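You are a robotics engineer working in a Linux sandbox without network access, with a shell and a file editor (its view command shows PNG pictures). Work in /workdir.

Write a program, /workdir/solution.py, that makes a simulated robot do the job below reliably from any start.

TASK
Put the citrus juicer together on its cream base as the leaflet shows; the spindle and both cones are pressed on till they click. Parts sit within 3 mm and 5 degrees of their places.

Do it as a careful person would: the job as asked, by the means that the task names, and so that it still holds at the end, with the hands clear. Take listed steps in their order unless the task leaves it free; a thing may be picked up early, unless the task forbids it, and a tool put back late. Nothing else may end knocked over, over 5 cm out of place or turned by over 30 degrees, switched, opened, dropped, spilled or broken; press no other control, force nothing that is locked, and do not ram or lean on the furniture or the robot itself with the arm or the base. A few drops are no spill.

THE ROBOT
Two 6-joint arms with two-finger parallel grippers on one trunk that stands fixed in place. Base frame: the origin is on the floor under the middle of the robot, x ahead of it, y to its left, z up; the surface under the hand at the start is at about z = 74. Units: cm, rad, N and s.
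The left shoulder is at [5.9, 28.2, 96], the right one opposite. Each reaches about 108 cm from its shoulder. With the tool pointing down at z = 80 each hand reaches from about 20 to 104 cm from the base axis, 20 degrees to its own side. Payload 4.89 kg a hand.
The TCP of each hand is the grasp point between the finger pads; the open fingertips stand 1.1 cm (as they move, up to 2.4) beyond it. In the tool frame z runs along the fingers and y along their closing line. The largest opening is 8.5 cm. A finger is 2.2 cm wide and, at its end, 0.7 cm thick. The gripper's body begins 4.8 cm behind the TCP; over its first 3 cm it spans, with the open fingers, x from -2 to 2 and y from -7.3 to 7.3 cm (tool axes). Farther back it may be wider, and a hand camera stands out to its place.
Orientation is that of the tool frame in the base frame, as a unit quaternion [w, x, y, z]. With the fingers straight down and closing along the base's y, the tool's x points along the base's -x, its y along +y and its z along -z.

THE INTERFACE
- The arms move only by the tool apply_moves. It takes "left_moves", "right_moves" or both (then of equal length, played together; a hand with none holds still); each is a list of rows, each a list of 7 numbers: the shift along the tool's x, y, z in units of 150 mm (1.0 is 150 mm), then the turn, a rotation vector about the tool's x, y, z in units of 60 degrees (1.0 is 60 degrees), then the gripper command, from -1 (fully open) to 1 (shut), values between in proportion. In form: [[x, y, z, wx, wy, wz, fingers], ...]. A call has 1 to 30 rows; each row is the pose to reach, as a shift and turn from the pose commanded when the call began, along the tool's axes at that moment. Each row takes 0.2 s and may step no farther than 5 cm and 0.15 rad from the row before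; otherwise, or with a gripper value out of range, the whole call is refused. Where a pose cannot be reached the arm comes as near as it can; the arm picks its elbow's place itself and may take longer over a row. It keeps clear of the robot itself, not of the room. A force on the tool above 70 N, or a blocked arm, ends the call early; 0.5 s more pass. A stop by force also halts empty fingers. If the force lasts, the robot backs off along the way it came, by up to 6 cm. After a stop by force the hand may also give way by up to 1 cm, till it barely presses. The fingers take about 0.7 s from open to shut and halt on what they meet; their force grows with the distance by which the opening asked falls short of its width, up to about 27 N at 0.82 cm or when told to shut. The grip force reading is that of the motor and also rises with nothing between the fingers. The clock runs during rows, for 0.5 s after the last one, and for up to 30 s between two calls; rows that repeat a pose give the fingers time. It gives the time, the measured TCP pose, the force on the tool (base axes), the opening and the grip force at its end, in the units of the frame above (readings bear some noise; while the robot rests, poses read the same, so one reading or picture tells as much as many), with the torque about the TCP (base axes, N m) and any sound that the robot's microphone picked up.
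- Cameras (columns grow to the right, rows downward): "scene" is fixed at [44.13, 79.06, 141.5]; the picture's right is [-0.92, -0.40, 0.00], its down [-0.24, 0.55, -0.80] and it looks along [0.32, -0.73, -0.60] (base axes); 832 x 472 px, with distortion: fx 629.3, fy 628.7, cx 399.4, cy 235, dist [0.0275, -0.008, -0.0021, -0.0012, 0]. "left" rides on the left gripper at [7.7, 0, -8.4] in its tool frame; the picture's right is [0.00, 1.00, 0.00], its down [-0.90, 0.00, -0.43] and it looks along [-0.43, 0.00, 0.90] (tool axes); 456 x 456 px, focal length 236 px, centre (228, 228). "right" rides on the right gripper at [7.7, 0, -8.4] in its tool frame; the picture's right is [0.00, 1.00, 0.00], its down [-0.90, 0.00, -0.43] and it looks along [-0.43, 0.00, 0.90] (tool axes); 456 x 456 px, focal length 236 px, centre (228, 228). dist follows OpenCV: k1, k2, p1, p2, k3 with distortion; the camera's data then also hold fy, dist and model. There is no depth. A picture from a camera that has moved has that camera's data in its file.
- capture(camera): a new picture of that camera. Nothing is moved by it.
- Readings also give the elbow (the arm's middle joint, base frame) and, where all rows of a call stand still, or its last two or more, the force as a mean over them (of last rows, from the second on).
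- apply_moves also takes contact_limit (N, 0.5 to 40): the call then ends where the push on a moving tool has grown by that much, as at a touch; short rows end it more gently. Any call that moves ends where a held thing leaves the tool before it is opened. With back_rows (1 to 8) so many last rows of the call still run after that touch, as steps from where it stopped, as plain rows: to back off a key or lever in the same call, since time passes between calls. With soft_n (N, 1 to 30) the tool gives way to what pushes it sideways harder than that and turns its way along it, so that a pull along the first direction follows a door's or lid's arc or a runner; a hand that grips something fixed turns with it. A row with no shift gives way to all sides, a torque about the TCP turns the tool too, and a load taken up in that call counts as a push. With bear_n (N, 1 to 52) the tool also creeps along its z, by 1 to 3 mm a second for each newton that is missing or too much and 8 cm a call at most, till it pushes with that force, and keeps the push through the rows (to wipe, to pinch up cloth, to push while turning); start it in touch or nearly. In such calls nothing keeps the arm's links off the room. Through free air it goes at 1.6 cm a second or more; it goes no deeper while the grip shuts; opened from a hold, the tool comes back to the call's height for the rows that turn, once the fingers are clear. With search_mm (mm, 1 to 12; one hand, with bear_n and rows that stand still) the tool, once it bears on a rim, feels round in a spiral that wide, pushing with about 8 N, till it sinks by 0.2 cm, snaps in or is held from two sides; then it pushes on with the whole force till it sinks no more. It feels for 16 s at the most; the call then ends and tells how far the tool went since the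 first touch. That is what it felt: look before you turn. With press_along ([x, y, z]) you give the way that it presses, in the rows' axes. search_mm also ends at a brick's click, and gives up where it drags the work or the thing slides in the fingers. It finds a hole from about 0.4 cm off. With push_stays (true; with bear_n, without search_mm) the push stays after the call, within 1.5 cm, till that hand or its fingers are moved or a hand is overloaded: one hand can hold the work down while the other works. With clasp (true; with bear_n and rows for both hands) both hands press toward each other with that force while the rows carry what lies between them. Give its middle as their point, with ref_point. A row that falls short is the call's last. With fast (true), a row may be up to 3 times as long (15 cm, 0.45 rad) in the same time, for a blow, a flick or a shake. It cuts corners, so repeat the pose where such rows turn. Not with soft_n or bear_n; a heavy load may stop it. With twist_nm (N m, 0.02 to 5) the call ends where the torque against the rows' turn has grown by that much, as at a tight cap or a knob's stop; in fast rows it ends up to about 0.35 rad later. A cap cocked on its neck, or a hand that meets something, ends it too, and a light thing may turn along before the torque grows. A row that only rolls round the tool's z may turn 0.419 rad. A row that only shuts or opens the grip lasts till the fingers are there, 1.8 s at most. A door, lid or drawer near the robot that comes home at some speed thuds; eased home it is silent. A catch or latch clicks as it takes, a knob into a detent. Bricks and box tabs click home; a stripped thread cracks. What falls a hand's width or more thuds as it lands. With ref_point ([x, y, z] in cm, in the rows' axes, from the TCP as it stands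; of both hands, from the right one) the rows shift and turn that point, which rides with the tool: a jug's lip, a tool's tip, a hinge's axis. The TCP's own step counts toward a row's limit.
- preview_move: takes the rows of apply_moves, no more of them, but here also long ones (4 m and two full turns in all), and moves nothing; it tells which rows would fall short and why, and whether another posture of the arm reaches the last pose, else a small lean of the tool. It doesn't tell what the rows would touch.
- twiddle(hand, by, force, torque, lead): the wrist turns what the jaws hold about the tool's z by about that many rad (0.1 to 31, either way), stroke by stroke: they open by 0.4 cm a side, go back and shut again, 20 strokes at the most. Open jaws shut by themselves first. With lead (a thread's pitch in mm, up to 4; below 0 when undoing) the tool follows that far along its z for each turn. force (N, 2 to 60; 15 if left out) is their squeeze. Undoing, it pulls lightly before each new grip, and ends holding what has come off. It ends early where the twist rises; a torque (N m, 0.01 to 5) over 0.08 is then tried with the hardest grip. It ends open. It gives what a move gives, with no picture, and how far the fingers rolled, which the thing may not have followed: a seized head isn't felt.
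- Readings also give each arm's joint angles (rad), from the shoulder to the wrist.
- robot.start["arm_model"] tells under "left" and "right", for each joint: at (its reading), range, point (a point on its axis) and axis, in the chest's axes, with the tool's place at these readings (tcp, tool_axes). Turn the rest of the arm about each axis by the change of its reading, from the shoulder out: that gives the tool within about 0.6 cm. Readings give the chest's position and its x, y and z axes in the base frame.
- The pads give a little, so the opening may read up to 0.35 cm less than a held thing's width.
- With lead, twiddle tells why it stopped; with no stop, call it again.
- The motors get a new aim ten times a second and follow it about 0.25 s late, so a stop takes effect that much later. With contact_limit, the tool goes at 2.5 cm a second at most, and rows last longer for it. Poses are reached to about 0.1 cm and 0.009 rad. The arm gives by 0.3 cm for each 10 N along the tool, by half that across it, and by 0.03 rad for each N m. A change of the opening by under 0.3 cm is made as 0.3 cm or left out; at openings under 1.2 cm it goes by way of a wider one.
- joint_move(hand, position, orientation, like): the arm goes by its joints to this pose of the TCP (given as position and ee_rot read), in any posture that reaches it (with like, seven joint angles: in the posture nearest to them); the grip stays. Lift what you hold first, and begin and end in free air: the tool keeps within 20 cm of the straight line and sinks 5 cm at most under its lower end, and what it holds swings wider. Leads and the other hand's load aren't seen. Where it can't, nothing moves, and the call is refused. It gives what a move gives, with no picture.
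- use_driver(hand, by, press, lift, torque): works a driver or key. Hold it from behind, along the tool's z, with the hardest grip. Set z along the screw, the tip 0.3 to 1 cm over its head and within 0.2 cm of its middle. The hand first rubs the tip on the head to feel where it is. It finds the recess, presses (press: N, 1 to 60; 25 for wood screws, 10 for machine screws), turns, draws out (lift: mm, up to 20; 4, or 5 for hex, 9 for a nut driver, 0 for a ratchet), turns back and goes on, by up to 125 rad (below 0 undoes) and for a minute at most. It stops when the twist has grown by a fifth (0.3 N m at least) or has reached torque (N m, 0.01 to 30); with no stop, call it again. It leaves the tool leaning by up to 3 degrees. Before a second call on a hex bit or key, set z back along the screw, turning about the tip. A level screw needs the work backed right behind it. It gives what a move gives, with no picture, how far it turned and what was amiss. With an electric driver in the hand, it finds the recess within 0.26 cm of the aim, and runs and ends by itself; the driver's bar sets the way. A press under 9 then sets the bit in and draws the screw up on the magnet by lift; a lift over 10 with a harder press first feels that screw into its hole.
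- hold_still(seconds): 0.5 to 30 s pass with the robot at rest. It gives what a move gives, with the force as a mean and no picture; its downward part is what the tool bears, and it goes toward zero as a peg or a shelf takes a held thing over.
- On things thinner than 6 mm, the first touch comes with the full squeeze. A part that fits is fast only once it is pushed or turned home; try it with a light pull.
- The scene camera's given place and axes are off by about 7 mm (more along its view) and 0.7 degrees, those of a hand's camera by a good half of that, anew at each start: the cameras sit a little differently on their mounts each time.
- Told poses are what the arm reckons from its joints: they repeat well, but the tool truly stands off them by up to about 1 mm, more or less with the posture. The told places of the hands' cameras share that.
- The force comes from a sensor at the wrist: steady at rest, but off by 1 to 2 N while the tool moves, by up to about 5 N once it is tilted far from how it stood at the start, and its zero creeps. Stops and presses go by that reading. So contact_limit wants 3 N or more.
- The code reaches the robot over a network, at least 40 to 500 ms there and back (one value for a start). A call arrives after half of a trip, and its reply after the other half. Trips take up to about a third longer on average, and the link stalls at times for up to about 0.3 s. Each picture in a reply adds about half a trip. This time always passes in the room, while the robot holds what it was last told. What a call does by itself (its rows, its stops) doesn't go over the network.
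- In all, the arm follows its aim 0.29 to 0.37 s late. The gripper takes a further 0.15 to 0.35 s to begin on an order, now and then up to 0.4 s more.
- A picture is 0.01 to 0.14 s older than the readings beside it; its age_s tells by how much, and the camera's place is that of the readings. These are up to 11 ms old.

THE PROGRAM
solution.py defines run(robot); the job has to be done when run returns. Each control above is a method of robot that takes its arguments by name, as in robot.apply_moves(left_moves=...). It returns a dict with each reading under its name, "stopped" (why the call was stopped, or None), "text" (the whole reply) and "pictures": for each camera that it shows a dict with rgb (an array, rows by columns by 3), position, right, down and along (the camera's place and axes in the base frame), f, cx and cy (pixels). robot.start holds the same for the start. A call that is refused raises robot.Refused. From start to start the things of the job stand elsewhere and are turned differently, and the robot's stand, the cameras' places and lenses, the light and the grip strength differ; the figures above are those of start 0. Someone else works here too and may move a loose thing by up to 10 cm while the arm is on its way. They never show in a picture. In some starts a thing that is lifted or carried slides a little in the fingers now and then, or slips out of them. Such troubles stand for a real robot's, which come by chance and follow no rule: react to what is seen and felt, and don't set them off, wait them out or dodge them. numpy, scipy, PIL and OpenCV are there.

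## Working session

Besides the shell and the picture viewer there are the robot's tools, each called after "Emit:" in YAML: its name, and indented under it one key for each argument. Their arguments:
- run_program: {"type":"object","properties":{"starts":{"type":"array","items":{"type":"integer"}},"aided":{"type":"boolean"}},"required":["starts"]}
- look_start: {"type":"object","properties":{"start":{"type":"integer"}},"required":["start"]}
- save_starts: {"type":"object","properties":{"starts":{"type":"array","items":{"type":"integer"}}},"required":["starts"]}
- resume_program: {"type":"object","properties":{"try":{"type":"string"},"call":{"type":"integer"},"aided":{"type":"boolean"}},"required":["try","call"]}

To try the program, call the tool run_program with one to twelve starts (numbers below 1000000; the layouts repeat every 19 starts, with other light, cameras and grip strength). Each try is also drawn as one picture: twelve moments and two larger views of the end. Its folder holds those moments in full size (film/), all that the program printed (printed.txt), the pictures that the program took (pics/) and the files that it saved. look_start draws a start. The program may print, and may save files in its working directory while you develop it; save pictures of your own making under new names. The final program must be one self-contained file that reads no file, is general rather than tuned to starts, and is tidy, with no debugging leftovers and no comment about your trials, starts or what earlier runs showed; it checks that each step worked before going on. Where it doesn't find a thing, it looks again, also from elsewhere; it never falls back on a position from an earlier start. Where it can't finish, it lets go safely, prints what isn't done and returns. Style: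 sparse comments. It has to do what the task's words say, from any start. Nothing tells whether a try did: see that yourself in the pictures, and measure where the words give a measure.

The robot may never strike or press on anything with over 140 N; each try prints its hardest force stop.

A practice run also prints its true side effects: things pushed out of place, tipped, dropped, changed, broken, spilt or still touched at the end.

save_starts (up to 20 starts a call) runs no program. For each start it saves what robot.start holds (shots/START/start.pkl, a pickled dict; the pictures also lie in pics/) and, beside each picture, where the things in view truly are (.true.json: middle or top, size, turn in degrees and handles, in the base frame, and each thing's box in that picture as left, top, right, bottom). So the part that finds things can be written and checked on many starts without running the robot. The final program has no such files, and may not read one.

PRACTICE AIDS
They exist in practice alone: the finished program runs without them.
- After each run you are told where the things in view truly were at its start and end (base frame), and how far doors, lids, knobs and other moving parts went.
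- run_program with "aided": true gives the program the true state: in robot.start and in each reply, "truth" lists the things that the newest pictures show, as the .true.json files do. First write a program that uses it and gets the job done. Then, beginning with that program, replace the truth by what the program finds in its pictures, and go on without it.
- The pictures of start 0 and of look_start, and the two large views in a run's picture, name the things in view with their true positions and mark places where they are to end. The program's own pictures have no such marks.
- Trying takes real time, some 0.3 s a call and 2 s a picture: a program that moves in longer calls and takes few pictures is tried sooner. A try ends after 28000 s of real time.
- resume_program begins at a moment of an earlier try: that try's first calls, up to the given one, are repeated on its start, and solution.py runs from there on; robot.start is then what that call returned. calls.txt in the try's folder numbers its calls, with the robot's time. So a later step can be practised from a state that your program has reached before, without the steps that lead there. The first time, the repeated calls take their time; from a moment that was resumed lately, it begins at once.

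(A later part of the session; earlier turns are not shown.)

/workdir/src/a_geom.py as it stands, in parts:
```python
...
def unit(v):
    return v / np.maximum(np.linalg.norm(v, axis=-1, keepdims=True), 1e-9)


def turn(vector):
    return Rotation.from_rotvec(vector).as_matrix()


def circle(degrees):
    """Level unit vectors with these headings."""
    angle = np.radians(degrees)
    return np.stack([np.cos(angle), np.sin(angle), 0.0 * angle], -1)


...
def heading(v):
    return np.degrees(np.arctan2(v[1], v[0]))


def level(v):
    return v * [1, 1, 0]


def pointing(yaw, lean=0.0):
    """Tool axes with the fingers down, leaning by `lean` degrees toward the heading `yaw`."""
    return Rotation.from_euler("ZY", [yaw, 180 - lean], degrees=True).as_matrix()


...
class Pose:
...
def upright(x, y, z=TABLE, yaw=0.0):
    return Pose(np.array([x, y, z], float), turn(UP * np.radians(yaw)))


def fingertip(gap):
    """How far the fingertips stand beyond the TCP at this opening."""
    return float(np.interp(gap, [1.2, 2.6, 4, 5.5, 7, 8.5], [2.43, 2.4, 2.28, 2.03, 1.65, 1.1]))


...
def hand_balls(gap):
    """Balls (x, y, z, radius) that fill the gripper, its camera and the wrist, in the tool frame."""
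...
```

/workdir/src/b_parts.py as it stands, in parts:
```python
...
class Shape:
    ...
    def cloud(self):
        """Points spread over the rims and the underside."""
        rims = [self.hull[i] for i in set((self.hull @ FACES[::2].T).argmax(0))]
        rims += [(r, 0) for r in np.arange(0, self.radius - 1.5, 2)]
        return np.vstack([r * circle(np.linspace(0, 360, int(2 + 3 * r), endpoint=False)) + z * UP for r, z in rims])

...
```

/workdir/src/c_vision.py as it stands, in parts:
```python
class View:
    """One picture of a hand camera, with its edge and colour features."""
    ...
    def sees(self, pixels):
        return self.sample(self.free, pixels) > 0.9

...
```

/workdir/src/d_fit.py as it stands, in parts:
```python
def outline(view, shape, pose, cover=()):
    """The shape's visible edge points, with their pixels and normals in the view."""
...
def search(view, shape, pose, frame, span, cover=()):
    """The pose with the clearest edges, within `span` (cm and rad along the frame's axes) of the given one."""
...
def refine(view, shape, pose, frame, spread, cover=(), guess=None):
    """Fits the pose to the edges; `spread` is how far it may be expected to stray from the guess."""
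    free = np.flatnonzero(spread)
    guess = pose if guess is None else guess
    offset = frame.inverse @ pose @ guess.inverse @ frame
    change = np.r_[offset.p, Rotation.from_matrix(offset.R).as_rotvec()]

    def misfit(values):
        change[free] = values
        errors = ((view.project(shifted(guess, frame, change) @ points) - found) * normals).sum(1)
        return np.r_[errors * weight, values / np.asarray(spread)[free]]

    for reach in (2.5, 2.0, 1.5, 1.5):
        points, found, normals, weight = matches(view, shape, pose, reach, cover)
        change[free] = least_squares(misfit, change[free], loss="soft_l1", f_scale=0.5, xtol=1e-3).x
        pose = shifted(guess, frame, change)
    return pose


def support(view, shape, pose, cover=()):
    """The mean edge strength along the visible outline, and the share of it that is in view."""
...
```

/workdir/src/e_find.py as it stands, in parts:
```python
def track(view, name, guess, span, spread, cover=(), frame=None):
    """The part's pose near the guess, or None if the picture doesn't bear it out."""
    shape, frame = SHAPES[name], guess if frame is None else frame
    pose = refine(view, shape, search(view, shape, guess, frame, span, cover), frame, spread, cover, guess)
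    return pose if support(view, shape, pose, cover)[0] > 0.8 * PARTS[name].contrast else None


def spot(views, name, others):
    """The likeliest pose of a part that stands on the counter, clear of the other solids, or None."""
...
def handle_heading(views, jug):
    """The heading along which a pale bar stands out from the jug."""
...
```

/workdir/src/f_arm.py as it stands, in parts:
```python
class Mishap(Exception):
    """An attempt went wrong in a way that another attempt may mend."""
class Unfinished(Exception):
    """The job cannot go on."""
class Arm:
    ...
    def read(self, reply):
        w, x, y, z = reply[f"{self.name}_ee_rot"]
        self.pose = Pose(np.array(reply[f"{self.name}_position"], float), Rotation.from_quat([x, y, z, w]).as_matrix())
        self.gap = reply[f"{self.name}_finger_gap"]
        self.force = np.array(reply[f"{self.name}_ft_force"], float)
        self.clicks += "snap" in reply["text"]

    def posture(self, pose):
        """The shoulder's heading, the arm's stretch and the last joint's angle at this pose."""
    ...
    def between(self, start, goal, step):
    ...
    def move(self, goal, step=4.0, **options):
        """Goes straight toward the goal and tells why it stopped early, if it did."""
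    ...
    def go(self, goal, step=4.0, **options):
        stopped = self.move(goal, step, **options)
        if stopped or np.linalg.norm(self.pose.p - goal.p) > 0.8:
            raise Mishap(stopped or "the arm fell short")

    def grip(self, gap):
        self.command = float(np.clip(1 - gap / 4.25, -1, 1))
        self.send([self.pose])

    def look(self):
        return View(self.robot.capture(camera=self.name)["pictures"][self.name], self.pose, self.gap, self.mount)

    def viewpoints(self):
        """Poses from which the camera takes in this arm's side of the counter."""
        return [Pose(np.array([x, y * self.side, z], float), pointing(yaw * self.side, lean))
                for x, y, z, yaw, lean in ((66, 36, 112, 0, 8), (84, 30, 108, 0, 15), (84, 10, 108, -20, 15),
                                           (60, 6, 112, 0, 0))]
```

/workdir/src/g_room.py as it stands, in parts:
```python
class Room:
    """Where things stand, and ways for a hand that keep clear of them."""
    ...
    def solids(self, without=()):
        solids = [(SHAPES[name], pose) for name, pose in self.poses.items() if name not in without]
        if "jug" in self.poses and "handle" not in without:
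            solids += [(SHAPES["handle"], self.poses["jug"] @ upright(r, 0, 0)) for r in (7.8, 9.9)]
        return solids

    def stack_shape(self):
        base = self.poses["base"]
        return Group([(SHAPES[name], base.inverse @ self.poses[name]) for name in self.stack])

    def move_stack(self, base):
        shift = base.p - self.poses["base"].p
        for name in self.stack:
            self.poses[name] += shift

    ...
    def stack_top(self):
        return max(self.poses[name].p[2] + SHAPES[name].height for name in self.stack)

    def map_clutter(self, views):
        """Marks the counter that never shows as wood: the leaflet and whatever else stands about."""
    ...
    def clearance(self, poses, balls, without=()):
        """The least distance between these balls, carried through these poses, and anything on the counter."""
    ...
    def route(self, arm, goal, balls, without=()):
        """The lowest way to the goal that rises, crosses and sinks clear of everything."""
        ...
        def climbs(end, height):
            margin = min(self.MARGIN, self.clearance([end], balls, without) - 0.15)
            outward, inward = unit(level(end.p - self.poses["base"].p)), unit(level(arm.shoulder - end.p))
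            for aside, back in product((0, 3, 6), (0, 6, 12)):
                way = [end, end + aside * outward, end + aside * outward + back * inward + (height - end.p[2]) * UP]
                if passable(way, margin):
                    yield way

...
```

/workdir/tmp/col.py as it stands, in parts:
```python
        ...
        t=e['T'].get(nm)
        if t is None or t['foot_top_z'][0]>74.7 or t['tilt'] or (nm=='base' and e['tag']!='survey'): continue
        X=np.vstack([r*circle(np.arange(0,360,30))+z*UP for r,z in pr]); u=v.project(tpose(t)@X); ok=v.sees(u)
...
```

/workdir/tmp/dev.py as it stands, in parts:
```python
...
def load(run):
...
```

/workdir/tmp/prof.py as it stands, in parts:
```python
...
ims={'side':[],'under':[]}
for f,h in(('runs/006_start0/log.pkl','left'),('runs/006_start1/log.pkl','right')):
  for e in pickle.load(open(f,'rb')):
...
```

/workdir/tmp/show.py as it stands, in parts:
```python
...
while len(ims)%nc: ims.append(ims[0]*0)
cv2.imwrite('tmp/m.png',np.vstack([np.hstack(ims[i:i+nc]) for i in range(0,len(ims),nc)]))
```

```bash
cd /workdir; cat > src/h_job.py <<'E'


@dataclass
class Plan:
    arm: Arm
    grasp: Pose  # the tool in the part's frame
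    yaw: float  # the part's heading on the stack


def grasp_pose(part, yaw, lean):
    axes = pointing(yaw, lean)
    height = part.tips + 1.1 * abs(np.sin(np.radians(lean))) + 0.8
    return Pose(height * UP - (fingertip(part.width) - 0.8) * axes[:, 2], axes)


FEELERS = np.vstack([np.zeros(3), 0.13 * circle(np.arange(0, 360, 60)), 0.28 * circle(np.arange(15, 360, 36))])


class Job:
    def __init__(self, robot):
        self.arms = [Arm(robot, "left"), Arm(robot, "right")]
        self.room = Room()
        self.load = None
        self.clicked = set()

    # Moving about

    def travel(self, arm, goal):
        for other in self.arms:
            if other is not arm and np.linalg.norm(other.pose.p - other.rest.p) > 2:
                self.follow(other, other.rest)
        self.follow(arm, goal)

    def follow(self, arm, goal):
        balls, without, step = hand_balls(arm.gap), (), 4.0
        if self.load:
            name, held = self.load
            points = SHAPES[name].cloud()
            if name == "jug":
                points = np.vstack([points] + [SHAPES["handle"].cloud() + [r, 0, 0] for r in (7.8, 9.9)])
            balls = np.vstack([balls, np.pad(held @ points, ((0, 0), (0, 1)))])
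            without, step = (name, "handle") if name == "jug" else (name,), 2.5
        for pose in self.room.route(arm, goal, balls, without):
            if len(arm.between(arm.pose, pose, 0.3)) > 1:
                arm.go(pose, step)

    # Finding things

    def survey(self):
        self.arms[1].go(self.arms[1].rest)
        views = []
        for arm in self.arms:
            own = self.calibrate(arm)
            for view in own:
                view.mount = arm.mount
            views += own
            arm.go(arm.pose + (104 - arm.pose.p[2]) * UP + 6 * unit(level(arm.shoulder - arm.pose.p)))
            arm.go(arm.rest)
        for name in sorted(ORDER, key=lambda name: -PARTS[name].contrast):
            self.notice(views, name)
        self.room.map_clutter(views)
        for name in ORDER:
            if name not in self.room.poses:
                self.find(name)

    def calibrate(self, arm):
        """Looks over the counter, then at the base from all sides to learn how the camera sits."""
        for _ in range(4):
            views = []
            for pose in arm.viewpoints():
                arm.go(pose)
                views.append(arm.look())
            base = spot(views, "base", [])
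            if base is None:
                continue
            close = []
            for roll, lean, height in ((0, 0, 27), (-90, 0, 17), (0, 20, 17), (60, 0, 15), (135, 0, 24)):
                arm.go(arm.above(base.p + height * UP, roll * arm.side, lean))
                close.append(arm.look())
            result = calibrate(close + [max(views, key=lambda view: support(view, SHAPES["base"], base)[1])], base)
            if result:
                arm.mount, self.room.poses["base"] = result
                return views
        raise Unfinished("the base is not to be found")

    def notice(self, views, name):
        """Enters the part's pose if these views show it standing on the counter."""
        room = self.room
        own = {"spindle": ("spindle", "block"), "jug": ("jug", "handle"), "base": (*room.stack, "handle")}
        pose = spot(views, name, room.solids(without=own.get(name, (name,))))
        if pose is None:
            return False
        if name == "jug":
            pose = upright(*pose.p, handle_heading(views, pose))
        if name == "spindle":
            room.poses["block"] = pose @ IN_BLOCK.inverse
        room.poses[name] = pose
        return True

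    def find(self, name):
        last = self.room.poses.get(name)
        near = sorted(self.arms, key=lambda arm: np.linalg.norm(arm.shoulder - last.p) if last else 0)
        for arm in near:
            poses = arm.viewpoints()
            if last:
                poses.sort(key=lambda pose: np.linalg.norm(level(pose.p - last.p) + [4, 0, 0]))
            views = []
            for pose in poses:
                self.travel(arm, pose)
                views.append(arm.look())
                if len(views) > 1 and self.notice(views, name):
                    return
        raise Unfinished(f"the {name} is not to be found")

    def sight(self, arm, name):
        """Measures a loose part from close by."""
        tilt, spin = 0.02 * (name == "spindle"), 0.1 * (name == "paddle")
        pose = track(arm.look(), name, self.room.poses[name], [1, 1, 0, 0, 0, spin],
                     [0.7, 0.7, 0.05, tilt, tilt, spin], self.room.solids(without=(name,)))
        if pose is None:
            raise Mishap("it is not where it was")
        self.room.poses[name] = pose

    def sight_stack(self, view, spread):
        room = self.room
        shape, base = room.stack_shape(), room.poses["base"]
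        cover = room.solids(without=room.stack + ["handle"])
        pose = search(view, shape, base, base, [spread, spread, 0, 0, 0, 0], cover)
        pose = refine(view, shape, pose, base, [spread, spread, 0, 0, 0, 0], cover, base)
        room.move_stack(pose)

    # Choosing a grasp

    def plan(self, name):
        """The arm and the grasp that suit both the part's place and its seat."""
        part, pose, room = PARTS[name], self.room.poses[name], self.room
        balls, yaws = hand_balls(part.width + 1.8), np.arange(0, 360, 10)
        seat = room.seat(name, LEAFLET_HEADING)
        hover = room.stack_top() + 2 - seat.p[2]

        def cost(arm, tool, rise, without):
            ends = [tool, tool + rise * UP]
            if not all(map(arm.reaches, ends)):
                return np.inf
            free = room.clearance(ends + [tool + rise / 2 * UP], balls, without)
            _, stretch, twist = arm.posture(ends[1])
            return np.inf if free < 0.5 else 12 * max(2.5 - free, 0) + 2 * max(stretch - 78, 0) + abs(twist) / 25

        own = {"jug": ("jug", "handle")}.get(name, (name,))
        turned = (yaws[:, None] - yaws) % (part.period or 10) != 0
        best, plan = np.inf, None
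        for lean, arm in product(sorted(range(-35, 40, 5), key=abs), self.arms):
            if abs(lean) > best:
                break
            grasps = [grasp_pose(part, yaw, lean) for yaw in yaws]
            take = np.array([cost(arm, pose @ grasp, self.rise(name) + 3, own) for grasp in grasps])
            give = np.array([cost(arm, seat @ grasp, hover, (*own, *room.stack)) for grasp in grasps])
            costs = take[:, None] + give + 25 * turned + abs(lean)
            if costs.min() < best:
                i, j = np.unravel_index(costs.argmin(), costs.shape)
                best, plan = costs.min(), Plan(arm, grasps[i], LEAFLET_HEADING + yaws[j] - yaws[i])
        if plan is None:
            raise Unfinished(f"the {name} is out of reach")
        return plan

    def rise(self, name):
        """How far above the grasp the fingertips are clear of the part."""
        return SHAPES[name].height - PARTS[name].tips + 1.5

    # Handling

    def pick(self, name, plan):
        arm, part, poses = plan.arm, PARTS[name], self.room.poses
        arm.grip(part.width + 1.8)
        self.travel(arm, poses[name] @ plan.grasp + (self.rise(name) + 3) * UP)
        self.sight(arm, name)
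        arm.go(poses[name] @ plan.grasp + self.rise(name) * UP)
        self.sight(arm, name)
        arm.go(poses[name] @ plan.grasp + self.rise(name) * UP)
        arm.go(poses[name] @ plan.grasp, 0.5, contact_limit=5)
        self.sight(arm, name)
        if np.linalg.norm((poses[name] @ plan.grasp).p - arm.pose.p) > 0.15:
            arm.go(poses[name] @ plan.grasp, 0.3, contact_limit=5)
        arm.grip(0)
        if abs(arm.gap - part.width) > 0.4:
            raise Mishap("the grip missed")
        held = arm.pose.inverse @ poses[name]
        self.load = name, held + [0, -(held @ (part.tips * UP))[1], 0]
        arm.go(arm.pose + (4.5 if name == "spindle" else 2) * UP, 1.0)

    def place(self, name, plan):
        arm, room = plan.arm, self.room
        hover = (room.stack_top() + 2 - room.seat(name).p[2]) * UP
        self.travel(arm, room.seat(name, plan.yaw) @ self.load[1].inverse + hover)
        view = arm.look()
        pads = arm.pose @ upright(0, 0, fingertip(arm.gap) - 0.8)
        pose = track(view, name, arm.pose @ self.load[1], [0.5, 0, 1.0, 0, 0.1, 0],
                     [0.15, 0.05, 0.5, 0.005, 0.02, 0.03 * (name == "paddle")], frame=pads)
        if pose is None:
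            raise Mishap("it sits badly in the hand")
        self.load, room.poses[name] = (name, arm.pose.inverse @ pose), pose
        if SHAPES[name].radius < 5:
            self.sight_stack(view, 0.3)
        goal = room.seat(name, plan.yaw) @ self.load[1].inverse
        arm.go(goal + hover, 1.0)
        self.lower(arm, goal)
        if PARTS[name].clicks and self.press(arm, 24, 1.2):
            self.clicked.add(name)
        room.poses[name] = room.seat(name, plan.yaw)
        self.release(arm, name)

    def lower(self, arm, goal):
        """Feels the held part down to its seat, trying round about where it catches."""
        for offset in FEELERS:
            arm.go(goal + offset + (arm.pose.p[2] - goal.p[2]) * UP)
            arm.move(goal + offset + [0, 0, -0.6], 0.25, contact_limit=4)
            if arm.gap < 0.7:
                raise Mishap("it slipped out of the hand")
            if arm.pose.p[2] - goal.p[2] < 0.45:
                return
            arm.go(arm.pose + 0.6 * UP)
        raise Mishap("it does not go in")

    @staticmethod
    def press(arm, force, depth):
        """Pushes down, little by little, till something clicks; then eases off."""
        clicks, start = arm.clicks, arm.pose
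        while arm.clicks == clicks and arm.force[2] < force and start.p[2] - arm.pose.p[2] < depth:
            if arm.move(arm.pose + [0, 0, -0.15]):
                break
        arm.move(arm.pose + 0.03 * max(arm.force[2], 0) * UP)
        return arm.clicks > clicks

    def release(self, arm, name):
        arm.grip(arm.gap + 1.5)
        self.load = None
        arm.go(arm.pose + (self.rise(name) + 1) * UP, 1.5)

    def seated(self, name, arm):
        room = self.room
        seat, spin = room.poses[name], 0.1 * (name == "paddle")
        pose = track(arm.look(), name, seat, [0.2, 0.2, 0.5, 0, 0, spin], [0.1, 0.1, 0.4, 0.03, 0.03, spin],
                     room.solids(without=(name,)))
        if pose is None or np.abs(pose.p - seat.p).max() > 0.3 or pose.tilt > 4:
            return False
        room.poses[name] = upright(*pose.p[:2], seat.p[2], heading(pose.R[:, 0]))
        return True

    def install(self, name):
        room = self.room
        for _ in range(7):
            plan = self.plan(name)
            arm = plan.arm
            try:
                hover = room.stack_top() + 4 - room.seat(name).p[2] - PARTS[name].tips
                self.travel(arm, room.seat(name, plan.yaw) @ plan.grasp + max(hover, 3) * UP)
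                self.sight_stack(arm.look(), 1.0)
                self.pick(name, plan)
                self.place(name, plan)
                self.seated(name, arm)
                room.stack.append(name)
                return
            except Mishap as mishap:
                print(f"{name}: {mishap}")
                self.release(arm, name)
                self.find(name)
        raise Unfinished(f"the {name} would not go on")


def run(robot):
    job = Job(robot)
    try:
        job.survey()
        for name in ORDER:
            job.install(name)
    except (Unfinished, Mishap) as trouble:
        print(f"Stopped: {trouble}")
    for arm in job.arms:
        job.follow(arm, arm.rest)
E
python3 - <<'E'
s=open('/workdir/src/f_arm.py').read()
s=s.replace('''    def viewpoints(self):''','''    def above(self, point, roll, lean=0):
        """A pose at this point that leans outward no more than the reach calls for."""
        outward = heading(point - self.shoulder)
        poses = (Pose(point, turn(np.radians(angle) * circle(outward - 90)) @ pointing(outward + roll))
                 for angle in range(lean, 50, 5))
        return next(filter(self.reaches, poses), None)

    def viewpoints(self):''')
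open('/workdir/src/f_arm.py','w').write(s)
E
cat > src/z_dev.py <<'E'


# ---- dev only
import pickle, sys, traceback
NAME={'juicer base':'base','juice jug':'jug','fine sieve':'sieve','pulp basket':'basket','pulp paddle':'paddle','dome lid':'lid','drive spindle':'spindle','small cone':'small cone','large cone':'large cone','spindle block':'block'}
class Spy:
    def __init__(s,r): s.r=r; s.start=r.start; s.T={}; s.log=[]; s.n=0; s.job=None; s.note(r.start,'start',{})
    def note(s,o,n,k):
        for t in o.get('truth',None) or []:
            if t['name'] in NAME: s.T[NAME[t['name']]]=t
        f=sys._getframe(); st=[]; part=None
        while f:
            st.append(f.f_code.co_name)
            if f.f_code.co_name=='install': part=f.f_locals.get('name')
            f=f.f_back
        e={k_:v for k_,v in o.items() if k_ not in('truth','arm_model') and (k_!='pictures' or n=='capture')}
        e.update(call=n,n=s.n,args={a:b for a,b in k.items() if not a.endswith('moves')},T=dict(s.T),stack=[x for x in st[2:st.index('run') if 'run' in st else 2]],part=part)
        if s.job: e['poses']={a:(b.p.copy(),b.R.copy()) for a,b in s.job.room.poses.items()}; e['mounts']={a.name:a.mount for a in s.job.arms}; e['seated']=list(s.job.room.stack); e['load']=s.job.load and (s.job.load[0],s.job.load[1].p,s.job.load[1].R)
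        s.log.append(e); s.n+=1
    def __getattr__(s,n):
        def f(**k):
            o=getattr(s.r,n)(**k); s.note(o,n,k); return o
        return f
_run=run; _init=Job.__init__
def run(robot):
    spy=Spy(robot)
    def init(self,r): _init(self,r); spy.job=self
    Job.__init__=init
    try: _run(spy)
    except Exception: traceback.print_exc(file=sys.stdout,limit=-4)
    finally: pickle.dump((spy.log,spy.job.room.clutter),open('log.pkl','wb'))
E
cat > build.sh <<'E'
#!/bin/bash
cd /workdir
cat src/[a-y]_*.py > solution.py
[ "$1" = dev ] && cat src/z_dev.py >> solution.py
python3 -m py_compile solution.py && wc -l solution.py
E
chmod +x build.sh; ./build.sh dev
```

```text
975 solution.py
```

Emit:
run_program:
  starts: [0]
  aided: true

```text
start 0: the program ran to its end; ended at 401 s after 236 calls; force stops 0; side effects: none; picture: runs/009_start0/film.png
truly, at the start (base frame, cm): juicer base middle [76.0, 5.0, 78.6], turned -90.0 degrees; juice jug middle [87.1, 27.2, 77.2], turned -86.0 degrees; fine sieve middle [67.4, 24.4, 75.2], turned -112.0 degrees; pulp basket middle [78.0, -12.5, 75.7], turned -69.0 degrees; pulp paddle middle [66.9, -31.0, 75.6], turned 151.0 degrees; dome lid middle [88.5, -30.8, 79.0], turned -174.0 degrees; drive spindle middle [72.1, 40.1, 80.0], turned -83.0 degrees; small cone middle [50.1, -17.5, 75.8], turned 115.0 degrees; large cone middle [89.9, 3.3, 76.8], turned 24.0 degrees; spindle block middle [72.1, 40.1, 75.7], turned -83.0 degrees
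truly, at the end (base frame, cm): juicer base middle [76.0, 5.0, 78.6], turned -90.0 degrees; juice jug middle [76.1, 2.8, 84.2], turned -90.0 degrees; fine sieve middle [76.2, 5.0, 86.7], turned -132.0 degrees; pulp basket middle [76.2, 5.0, 88.0], turned -107.0 degrees; pulp paddle middle [75.1, 5.5, 88.7], turned 149.0 degrees; dome lid middle [88.5, -30.8, 79.0], turned -174.0 degrees; small cone middle [76.0, 5.0, 92.2], turned 131.0 degrees; large cone middle [89.9, 3.2, 76.8], turned 24.0 degrees; juicer leaflet middle [110.7, 12.2, 87.3], turned -102.0 degrees; spindle block middle [72.1, 40.1, 75.7], turned -83.0 degrees
large cone: no clear way
Stopped: no clear way
Traceback (most recent call last):
  File "solution.py", line 973, in run
    try: _run(spy)
         ~~~~^^^^^
  File "solution.py", line 944, in run
    job.follow(arm, arm.rest)
    ~~~~~~~~~~^^^^^^^^^^^^^^^
  File "solution.py", line 708, in follow
    for pose in self.room.route(arm, goal, balls, without):
                ~~~~~~~~~~~~~~~^^^^^^^^^^^^^^^^^^^^^^^^^^^
  File "solution.py", line 665, in route
    raise Mishap("no clear way")
<run_path>.Mishap: no clear way
```

```bash
cd /workdir; cat > tmp/dev.py <<'E'
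import pickle,glob,numpy as np,cv2,sys,os,re
os.chdir('/workdir')
for f in sorted(glob.glob('src/[a-y]_*.py')): exec(compile(open(f).read(),f,'exec'))
np.set_printoptions(precision=2,suppress=True,linewidth=160)
NAME={'juicer base':'base','juice jug':'jug','fine sieve':'sieve','pulp basket':'basket','pulp paddle':'paddle','dome lid':'lid','drive spindle':'spindle','small cone':'small cone','large cone':'large cone','spindle block':'block'}
def tpose(t):
    c=np.array(t['centre'],float); a=circle(t['yaw'])
    if t['name']=='juice jug': c-=2.2*a
    if t['name']=='pulp paddle': c-=1.12*a
    return upright(c[0],c[1],t['foot_top_z'][0] if t['tilt']==0 else c[2]-t['size'][2]/2,t['yaw'])
def rundir(r):
    return r if os.path.isdir(r) else sorted(glob.glob(f'runs/*_start{r}'))[-1] if '_' not in str(r) else 'runs/'+r
def load(r): return pickle.load(open(rundir(str(r))+'/log.pkl','rb'))[0]
def tool(e,h):
    w,x,y,z=e[h+'_ee_rot']; return Pose(np.array(e[h+'_position'],float),Rotation.from_quat([x,y,z,w]).as_matrix())
def view(e,m=None):
    h=e['args']['camera']; return View(e['pictures'][h],tool(e,h),e[h+'_finger_gap'],e['mounts'][h] if m is None else m)
def rgb(e): return e['pictures'][e['args']['camera']]['rgb']
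def job_at(L,n):
    class R: start=L[n]
    j=Job(R); e=L[n]
    j.room.poses={k:Pose(*v) for k,v in e['poses'].items()}; j.room.stack=list(e['seated'])
    for a in j.arms: a.mount=e['mounts'][a.name]
    if e['load']: j.load=(e['load'][0],Pose(*e['load'][1:]))
    return j
def sheet(ims,nc,name='tmp/m.png'):
    ims=list(ims)
    while len(ims)%nc: ims.append(ims[0]*0)
    cv2.imwrite(name,np.vstack([np.hstack(ims[i:i+nc]) for i in range(0,len(ims),nc)]))
def overlay(v,shape,pose,S=470,label='',marg=1.25,col=(0,0,255),rgb=None,cover=()):
    X,u,_=outline(v,shape,pose,cover); ok=v.sees(u)
    lo,hi=np.maximum(u.min(0),0),np.minimum(u.max(0),456); c=(lo+hi)/2; s=S/(max(hi-lo)*marg+8)
    Mx=np.array([[-s,0,S/2+s*c[0]],[0,-s,S/2+s*c[1]]])
    im=cv2.warpAffine(np.ascontiguousarray(rgb[...,::-1]),Mx,(S,S),flags=cv2.INTER_CUBIC)
    for p,k in zip(u@Mx[:,:2].T+Mx[:,2],ok): cv2.circle(im,tuple(int(x*16) for x in p),16,col if k else (255,0,0),-1,cv2.LINE_AA,4)
    cv2.putText(im,label,(4,14),0,0.5,(0,255,255),1); return im
def extra(e): return [l[:90] for l in e['text'].split('\n') if l and not l.startswith(('t:','left_','right_','chest','left j','right j'))]
E
cat > tmp/trace.py <<'E'
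# trace.py RUN [from to | part]
exec(open('/workdir/tmp/dev.py').read())
L=load(sys.argv[1]); a=sys.argv[2:]
for i,e in enumerate(L[1:],1):
    if a and a[0].isdigit() and not int(a[0])<=i<=int(a[1]): continue
    if a and not a[0].isdigit() and e['part']!=a[0]: continue
    h=e['args'].get('camera') or max(('left','right'),key=lambda h:np.linalg.norm(tool(e,h).p-tool(L[i-1],h).p)+abs(e[h+'_finger_gap']-L[i-1][h+'_finger_gap']))
    T=tool(e,h); t=e['T'].get(e['part'])
    print(i,h[0],'/'.join(x for x in e['stack'][::-1] if x not in('install','send','move','go','follow','<lambda>')),T.p,f"{heading(-T.R[:,0]):.0f} {180-T.tilt:.0f} g{e[h+'_finger_gap']}",np.array(e[h+'_ft_force']).round(0),t and (tpose(t).p,t['tilt']),*[x[:50] for x in extra(e) if e['call']!='capture'])
E
cat > tmp/acc.py <<'E'
exec(open('/workdir/tmp/dev.py').read())
for r in sys.argv[1:]:
  L=load(r); print('==',r,'mounts',*[np.r_[m[:3],np.degrees(m[3:])] for m in L[-1]['mounts'].values()])
  first=next(e for e in L if e.get('part'))
  print(' survey err',{k[:3]:round(float(np.linalg.norm((first['poses'][k][0]-tpose(first['T'][k]).p)[:2])),2) for k in PARTS})
  for nm in ORDER:
    s=''
    for i,e in enumerate(L[:-1]):
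        if e.get('part')!=nm: continue
        n=L[i+1]
        if e['call']=='capture':
            st=e['stack'][1]; k='base' if st=='install' else nm
            if st in('sight','install','place','seated') and k in e['T']: s+=f" {st[:3]}{n['poses'][k][0]-tpose(e['T'][k]).p}"
            if st=='place': s+=f"t{Pose(*n['poses'][k]).tilt:.1f}/{e['T'][k]['tilt']}"
        elif 'lower' in e['stack'] and e['stopped']:
            h='left' if abs(e['left_position'][1]-e['poses']['base'][0][1])<20 else 'right'
            s+=f" STOP{e['T'][nm]['foot_top_z'][0]-74-PARTS[nm].seat:.1f}{np.array(e[h+'_ft_force']).round(0)}"
        if 'snap' in e['text']: s+=' SNAP'
    print(' ',nm,s)
E
python3 tmp/acc.py 0; python3 tmp/trace.py 0 225 240
```

```text
== 0 mounts [ 0.39  0.09  0.13 -0.05 -0.02 -0.41] [ 0.6  -0.19 -0.39  0.29  0.3   0.3 ]
 survey err {'bas': 0.42, 'jug': 0.26, 'spi': 0.1, 'sie': 0.46, 'pad': 0.15, 'sma': 0.18, 'lar': 0.25, 'lid': 0.5}
  jug  ins[ 0.06  0.04 -0.17] sig[-0.17  0.15  0.22] sig[-0.17  0.15  0.22] sig[-0.17  0.15  0.22] pla[ 0.15 -0.03  0.24]t2.2/0 STOP0.0[-0.  1.  2.] sea[ 0.16  0.04 -0.17]
  spindle  ins[ 0.1   0.05 -0.17] sig[-0.04 -0.03  0.03] sig[-0.04 -0.03  0.03] sig[-0.04 -0.03  0.03] pla[ 0.21 -0.03 -0.22]t0.7/1 STOP0.1[0. 1. 1.] SNAP sea[ 0.07  0.01 -0.17]
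  sieve  ins[ 0.09  0.03 -0.17] sig[-0.13  0.07  0.11] sig[-0.13  0.07  0.04] sig[-0.11  0.06 -0.02] pla[-0.16  0.02  0.02]t0.3/0 STOP0.3[-1.  0. -1.] STOP0.0[-3. -0. -1.] sea[-0.1   0.12 -0.17]
  basket  ins[-0.03 -0.1  -0.17] sig[-0.16 -0.18  0.01] sig[-0.17 -0.14  0.02] sig[-0.18 -0.12 -0.09] pla[-0.23 -0.13 -0.25]t1.5/0 STOP-0.0[0. 0. 1.] sea[-0.23 -0.1  -0.17]
  paddle  ins[-0.04 -0.06 -0.17] sig[-0.11 -0.04 -0.  ] sig[-0.11 -0.04 -0.  ] sig[-0.11 -0.04 -0.  ] pla[-0.12  0.03 -0.06]t0.1/1 STOP0.0[0. 0. 1.] sea[-0.12  0.   -0.17]
  small cone  ins[ 0.08  0.08 -0.17] sig[-0.03  0.19  0.14] sig[-0.07  0.21  0.17] sig[-0.08  0.19  0.11] pla[-0.17  0.09 -0.18]t5.1/0 STOP1.2[-1.  0.  0.] STOP1.4[-0.  0.  0.] STOP1.4[-1. -0.  1.] STOP1.2[-0.  0. -0.] STOP0.1[-1.  1.  1.] SNAP sea[ 0.07  0.09 -0.17]
  large cone  ins[ 0.08  0.1  -0.17] sig[ 0.12 -0.04  0.39] sig[ 0.13 -0.05  0.34] sig[ 0.11 -0.01  0.17]
  lid 
225 l pick/travel [ 84.24   6.06 102.36] 130 5 g7.48 [-1.  0.  0.] (array([89.9,  3.3, 74. ]), 0)
226 l pick/travel [89.72  3.58 86.21] 130 5 g7.48 [-1.  0.  1.] (array([89.9,  3.3, 74. ]), 0)Traceback (most recent call last):
  File "/workdir/tmp/trace.py", line 8, in <module>
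    T=tool(e,h); t=e['T'].get(e['part'])
  File "<string>", line 15, in tool
KeyError: 'left_ee_rot'
```

```bash
cd /workdir; python3 - <<'E'
s=open('tmp/dev.py').read()
s=s.replace("def load(r): return pickle.load(open(rundir(str(r))+'/log.pkl','rb'))[0]","""def load(r):
    L=pickle.load(open(rundir(str(r))+'/log.pkl','rb'))[0]
    for a,b in zip(L,L[1:]):
        for k in a:
            if k.startswith(('left_','right_')) and k not in b: b[k]=a[k]
    return L""")
open('tmp/dev.py','w').write(s)
s=open('tmp/acc.py').read()
s=s.replace("k[:3]:","k[:4]+k[-1]:")
open('tmp/acc.py','w').write(s)
E
python3 tmp/trace.py 0 225 240; cat > tmp/t1.py <<'E'
exec(open('/workdir/tmp/dev.py').read())
L=load(0); ims=[]
for i,e in enumerate(L):
    if e['call']=='capture' and 'calibrate' in e['stack'] and e['args']['camera']=='left':
        v=view(e,L[-1]['mounts']['left']); P=Pose(*L[40]['poses']['base']) if 'base' in L[40]['poses'] else None
        ims.append(overlay(v,SHAPES['base'],P,S=440,rgb=rgb(e),label=str(i)))
sheet(ims[-6:],3)
E
python3 tmp/t1.py
```

```text
225 l pick/travel [ 84.24   6.06 102.36] 130 5 g7.48 [-1.  0.  0.] (array([89.9,  3.3, 74. ]), 0)
226 l pick/travel [89.72  3.58 86.21] 130 5 g7.48 [-1.  0.  1.] (array([89.9,  3.3, 74. ]), 0)
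227 l pick/sight/look [89.72  3.58 86.21] 130 5 g7.48 [-1.  0.  1.] (array([89.9,  3.3, 74. ]), 0)
228 l pick [89.95  3.35 83.51] 130 5 g7.48 [-0. -0.  0.] (array([89.9,  3.3, 74. ]), 0)
229 l pick/sight/look [89.95  3.35 83.51] 130 5 g7.48 [-0. -0.  0.] (array([89.9,  3.3, 74. ]), 0)
230 l pick [89.97  3.33 83.49] 130 5 g7.48 [-1. -0.  0.] (array([89.9,  3.3, 74. ]), 0)
231 l pick [89.84  3.34 76.69] 130 5 g7.48 [-0. -0.  1.] (array([89.9,  3.3, 74. ]), 0)
232 l pick/sight/look [89.84  3.34 76.69] 130 5 g7.48 [-0. -0.  1.] (array([89.9,  3.3, 74. ]), 0)
233 l pick/grip [89.85  3.34 76.71] 130 5 g5.81 [-0.  0.  1.] (array([89.8,  3.3, 74. ]), 0)
234 l pick [89.84  3.36 78.72] 130 5 g5.81 [-0. -0. -0.] (array([89.8,  3.3, 76. ]), 0)
235 l release/grip [89.85  3.36 78.72] 130 5 g7.33 [-0. -0.  0.] (array([89.9,  3.2, 74. ]), 0)
236 l release [89.88  3.33 86.42] 130 5 g7.33 [-1. -0.  0.] (array([89.9,  3.2, 74. ]), 0)
```

View /workdir/tmp/m.png

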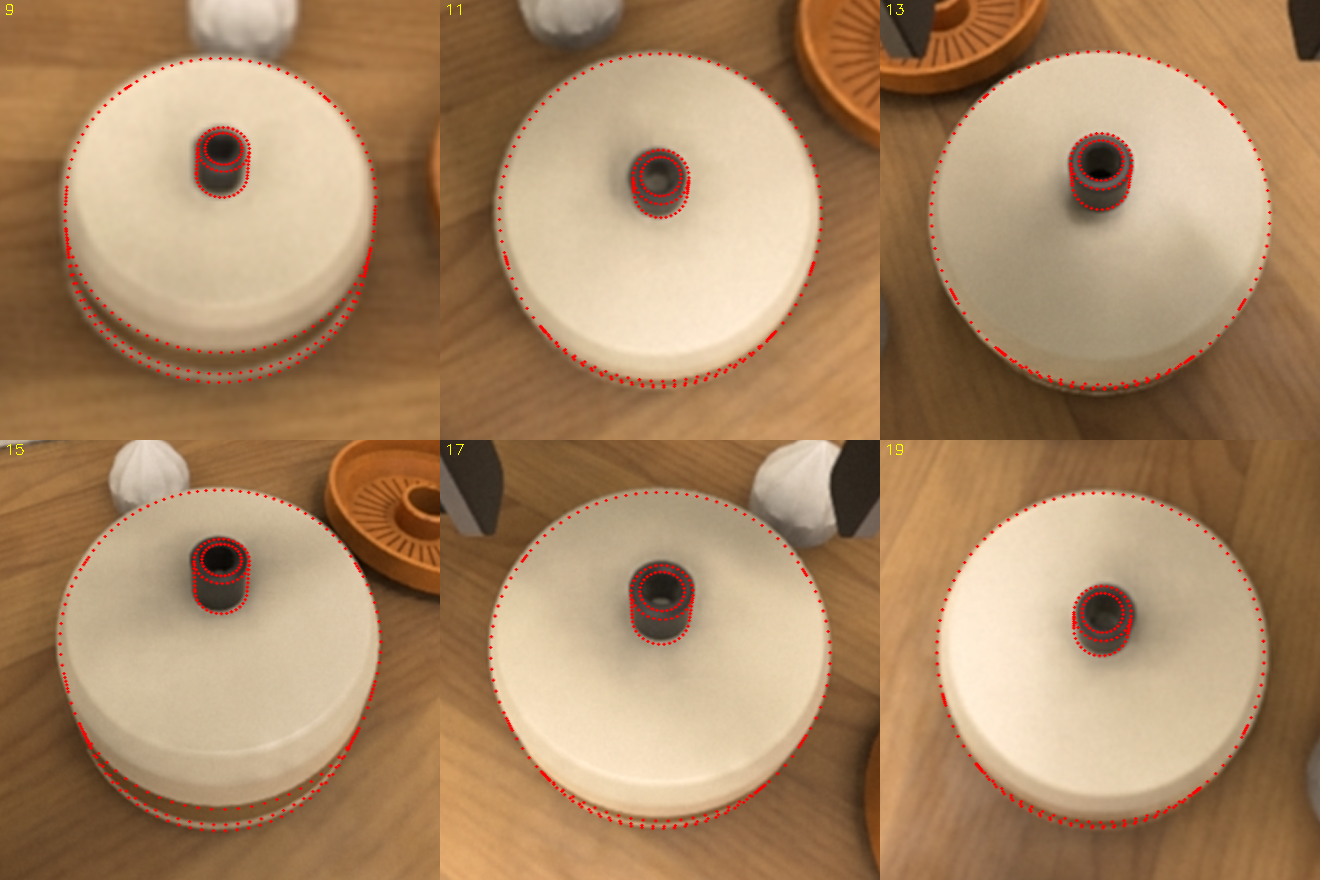

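```bash
cd /workdir; python3 - <<'E'
s=open('src/f_arm.py').read()
a=s.index('    def above('); b=s.index('    def viewpoints')
s=s[:a]+'''    def leaning(self, pose, least=0):
        """This pose, leant outward no more than the reach calls for."""
        axis = circle(heading(pose.p - self.shoulder) - 90)
        poses = [Pose(pose.p, turn(np.radians(angle) * axis) @ pose.R) for angle in range(least, least + 36, 5)]
        return next((pose for pose in poses if self.posture(pose)[1] < self.REACH - 1), poses[-1])

'''+s[b:]
open('src/f_arm.py','w').write(s)
s=open('src/g_room.py').read()
s=s.replace('''                way = [end, end + aside * outward, end + aside * outward + back * inward + (height - end.p[2]) * UP]
''','''                top = end + aside * outward + back * inward + (height - end.p[2]) * UP
                way = [end, end + aside * outward, arm.leaning(top)]
''')
open('src/g_room.py','w').write(s)
s=open('src/h_job.py').read()
s=s.replace('''                arm.go(arm.above(base.p + height * UP, roll * arm.side, lean))''','''                yaw = heading(base.p - arm.shoulder) + roll * arm.side
                arm.go(arm.leaning(Pose(base.p + height * UP, pointing(yaw)), lean))''')
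s=s.replace("2 * max(stretch - 78, 0)","3 * max(stretch - 77, 0)")
s=s.replace('''        held = arm.pose.inverse @ poses[name]
''','''        arm.look()
        held = arm.pose.inverse @ poses[name]
''')
open('src/h_job.py','w').write(s)
s=open('src/d_fit.py').read()
s=s.replace('''        return np.r_[errors * weight, values / np.asarray(spread)[free]]
''','''        damped = errors / (1 + (errors / 0.4) ** 2) ** 0.3
        return np.r_[damped * weight * 8 / np.sqrt(weight.sum() + 10), values / np.asarray(spread)[free]]
''').replace('''least_squares(misfit, change[free], loss="soft_l1", f_scale=0.5, xtol=1e-3).x''','''least_squares(misfit, change[free], xtol=1e-3).x''')
open('src/d_fit.py','w').write(s)
E
./build.sh dev
```

```text
978 solution.py
```

Emit:
run_program:
  starts: [1,3,9,12,14,18]
  aided: true

```text
start 1: the program ran to its end; ended at 502 s after 311 calls; force stops 0; side effects: none; picture: runs/010_start1/film.png
truly, at the start (base frame, cm): juicer base middle [76.2, 11.5, 78.6], turned -89.0 degrees; juice jug middle [91.3, 42.2, 77.2], turned 82.0 degrees; fine sieve middle [73.9, 30.1, 75.2], turned -90.0 degrees; pulp basket middle [59.5, -6.1, 75.7], turned -99.0 degrees; pulp paddle middle [72.6, -34.6, 75.6], turned 16.0 degrees; dome lid middle [91.2, -11.5, 79.0], turned 27.0 degrees; drive spindle middle [59.4, 36.8, 80.0], turned -58.0 degrees; small cone middle [85.7, 25.7, 75.8], turned -22.0 degrees; large cone middle [93.2, 8.6, 76.8], turned -85.0 degrees; spindle block middle [59.4, 36.8, 75.7], turned -58.0 degrees
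truly, at the end (base frame, cm): juicer base middle [76.2, 11.5, 78.6], turned -89.0 degrees; juice jug middle [76.3, 9.3, 84.2], turned -90.0 degrees; fine sieve middle [76.3, 11.6, 86.7], turned -100.0 degrees; pulp basket middle [76.4, 11.5, 88.0], turned -79.0 degrees; pulp paddle middle [77.2, 12.1, 88.7], turned 30.0 degrees; dome lid middle [91.2, -11.5, 79.0], turned 27.0 degrees; small cone middle [76.2, 11.5, 92.2], turned -33.0 degrees; large cone middle [83.8, -4.3, 76.2], turned 10.0 degrees; spindle block middle [59.4, 36.8, 75.7], turned -58.0 degrees
paddle: stopped in row 5 (right hand): the held thing left the tool; the commanded pose is now the measured one
large cone: stopped in row 6 (left hand): the held thing left the tool; the commanded pose is now the measured one
large cone: the arm fell short
Stopped: the arm fell short

start 3: the program ran to its end; ended at 333 s after 202 calls; force stops 0; side effects: none; picture: runs/010_start3/film.png
truly, at the start (base frame, cm): juicer base middle [81.0, 10.0, 78.6], turned -90.0 degrees; juice jug middle [94.5, 39.1, 77.2], turned 4.0 degrees; fine sieve middle [73.1, 27.3, 75.2], turned 90.0 degrees; pulp basket middle [77.8, -10.0, 75.7], turned 158.0 degrees; pulp paddle middle [71.5, -29.6, 75.6], turned 24.0 degrees; dome lid middle [98.2, -16.0, 79.0], turned -64.0 degrees; drive spindle middle [78.2, 40.9, 80.0], turned -99.0 degrees; small cone middle [100.6, 4.0, 75.8], turned 56.0 degrees; large cone middle [95.2, 24.2, 76.8], turned 170.0 degrees; spindle block middle [78.2, 40.9, 75.7], turned -99.0 degrees
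truly, at the end (base frame, cm): juicer base middle [81.0, 10.0, 78.6], turned -90.0 degrees; juice jug middle [81.1, 7.9, 84.2], turned -91.0 degrees; fine sieve middle [81.1, 10.1, 86.7], turned 80.0 degrees; pulp basket middle [81.1, 10.1, 88.0], turned -172.0 degrees; pulp paddle middle [82.0, 10.5, 88.7], turned 30.0 degrees; dome lid middle [98.2, -16.0, 79.0], turned -64.0 degrees; drive spindle middle [81.0, 10.0, 86.5], turned -118.0 degrees; small cone middle [105.4, 9.6, 75.8], turned 59.0 degrees; large cone middle [95.2, 24.2, 76.8], turned 170.0 degrees
small cone: it is not where it was
Stopped: the small cone is out of reach

start 9: the program ran to its end; ended at 364 s after 238 calls; force stops 0; side effects: none; picture: runs/010_start9/film.png
truly, at the start (base frame, cm): juicer base middle [80.4, 9.6, 78.6], turned -85.0 degrees; juice jug middle [93.6, 46.2, 77.2], turned 100.0 degrees; fine sieve middle [69.1, 27.4, 75.2], turned 90.0 degrees; pulp basket middle [80.9, -10.9, 75.7], turned -98.0 degrees; pulp paddle middle [65.0, -24.7, 75.6], turned 70.0 degrees; dome lid middle [90.3, -32.3, 79.0], turned -13.0 degrees; drive spindle middle [69.7, 42.5, 80.0], turned -96.0 degrees; small cone middle [95.3, -2.1, 75.8], turned 59.0 degrees; large cone middle [102.6, 12.7, 76.8], turned -4.0 degrees; spindle block middle [69.7, 42.5, 75.7], turned -96.0 degrees
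truly, at the end (base frame, cm): juicer base middle [80.4, 9.6, 78.6], turned -85.0 degrees; juice jug middle [80.4, 7.4, 84.2], turned -90.0 degrees; fine sieve middle [80.4, 9.5, 86.7], turned 80.0 degrees; pulp basket middle [80.5, 9.5, 88.0], turned -68.0 degrees; pulp paddle middle [80.2, 10.7, 88.7], turned 95.0 degrees; dome lid middle [90.3, -32.3, 79.0], turned -13.0 degrees; small cone middle [80.4, 9.6, 92.2], turned 69.0 degrees; large cone middle [102.6, 12.7, 76.8], turned -4.0 degrees; spindle block middle [69.7, 42.5, 75.7], turned -96.0 degrees
large cone: the arm fell short
Stopped: the arm fell short

start 12: the program ran to its end; ended at 508 s after 309 calls; force stops 0; side effects: none; picture: runs/010_start12/film.png
truly, at the start (base frame, cm): juicer base middle [66.8, -5.8, 78.6], turned -179.0 degrees; juice jug middle [86.4, 25.1, 77.2], turned 98.0 degrees; fine sieve middle [67.4, 12.7, 75.2], turned 180.0 degrees; pulp basket middle [69.0, -22.5, 75.7], turned 1.0 degrees; pulp paddle middle [63.0, -39.6, 75.6], turned 26.0 degrees; dome lid middle [79.1, -46.7, 79.0], turned 90.0 degrees; drive spindle middle [60.5, 25.7, 80.0], turned -113.0 degrees; small cone middle [88.1, -6.9, 75.8], turned -173.0 degrees; large cone middle [79.2, 4.1, 76.8], turned 92.0 degrees; spindle block middle [60.5, 25.7, 75.7], turned -113.0 degrees
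truly, at the end (base frame, cm): juicer base middle [66.8, -5.8, 78.6], turned -179.0 degrees; juice jug middle [66.8, -7.9, 84.2], turned -92.0 degrees; fine sieve middle [66.9, -5.7, 86.7], turned 170.0 degrees; pulp basket middle [67.0, -5.8, 88.0], turned 51.0 degrees; pulp paddle middle [67.8, -5.3, 88.7], turned 30.0 degrees; dome lid middle [67.0, -5.7, 93.9], turned 120.0 degrees; large cone middle [66.8, -5.8, 93.4], turned 72.0 degrees; spindle block middle [60.5, 25.7, 75.7], turned -113.0 degrees

start 14: the program ran to its end; ended at 517 s after 303 calls; force stops 0; side effects: none; picture: runs/010_start14/film.png
truly, at the start (base frame, cm): juicer base middle [69.6, 4.7, 78.6], turned -179.0 degrees; juice jug middle [87.4, 43.5, 77.2], turned 102.0 degrees; fine sieve middle [84.1, 22.8, 75.2], turned -110.0 degrees; pulp basket middle [65.9, -16.4, 75.7], turned 3.0 degrees; pulp paddle middle [63.6, -31.9, 75.6], turned 37.0 degrees; dome lid middle [91.0, -18.2, 79.0], turned -85.0 degrees; drive spindle middle [62.4, 26.9, 80.0], turned -103.0 degrees; small cone middle [94.3, 3.9, 75.8], turned 99.0 degrees; large cone middle [84.8, -2.5, 76.8], turned -91.0 degrees; spindle block middle [62.4, 26.9, 75.7], turned -103.0 degrees
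truly, at the end (base frame, cm): juicer base middle [69.6, 4.7, 78.6], turned -179.0 degrees; juice jug middle [69.6, 2.5, 84.2], turned -91.0 degrees; fine sieve middle [69.7, 4.7, 86.7], turned -130.0 degrees; pulp basket middle [69.7, 4.7, 88.0], turned 23.0 degrees; pulp paddle middle [70.0, 5.7, 88.7], turned 67.0 degrees; dome lid middle [69.7, 4.7, 93.9], turned -65.0 degrees; small cone middle [69.6, 4.7, 92.2], turned 99.0 degrees

start 18: the program ran to its end; ended at 606 s after 344 calls; force stops 0; side effects: none; picture: runs/010_start18/film.png
truly, at the start (base frame, cm): juicer base middle [68.3, 5.1, 78.6], turned -91.0 degrees; juice jug middle [73.7, 48.5, 77.2], turned -4.0 degrees; fine sieve middle [70.5, 23.0, 75.2], turned -76.0 degrees; pulp basket middle [59.9, -12.7, 75.7], turned 8.0 degrees; pulp paddle middle [52.7, -30.6, 75.6], turned 179.0 degrees; dome lid middle [80.4, -32.0, 79.0], turned -22.0 degrees; drive spindle middle [57.1, 31.2, 80.0], turned -92.0 degrees; small cone middle [81.7, 5.8, 75.8], turned -105.0 degrees; large cone middle [88.5, 18.0, 76.8], turned 112.0 degrees; spindle block middle [57.1, 31.2, 75.7], turned -92.0 degrees
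truly, at the end (base frame, cm): juicer base middle [68.4, 5.1, 78.6], turned -91.0 degrees; juice jug middle [68.4, 2.9, 84.2], turned -90.0 degrees; fine sieve middle [68.4, 5.0, 86.7], turned -96.0 degrees; pulp basket middle [68.5, 5.1, 88.0], turned 29.0 degrees; pulp paddle middle [67.4, 4.6, 88.7], turned -149.0 degrees; dome lid middle [68.4, 5.0, 93.9], turned 8.0 degrees; large cone middle [68.4, 5.1, 93.4], turned 101.0 degrees; spindle block middle [57.1, 31.1, 75.7], turned -92.0 degrees
jug: it is not where it was
```

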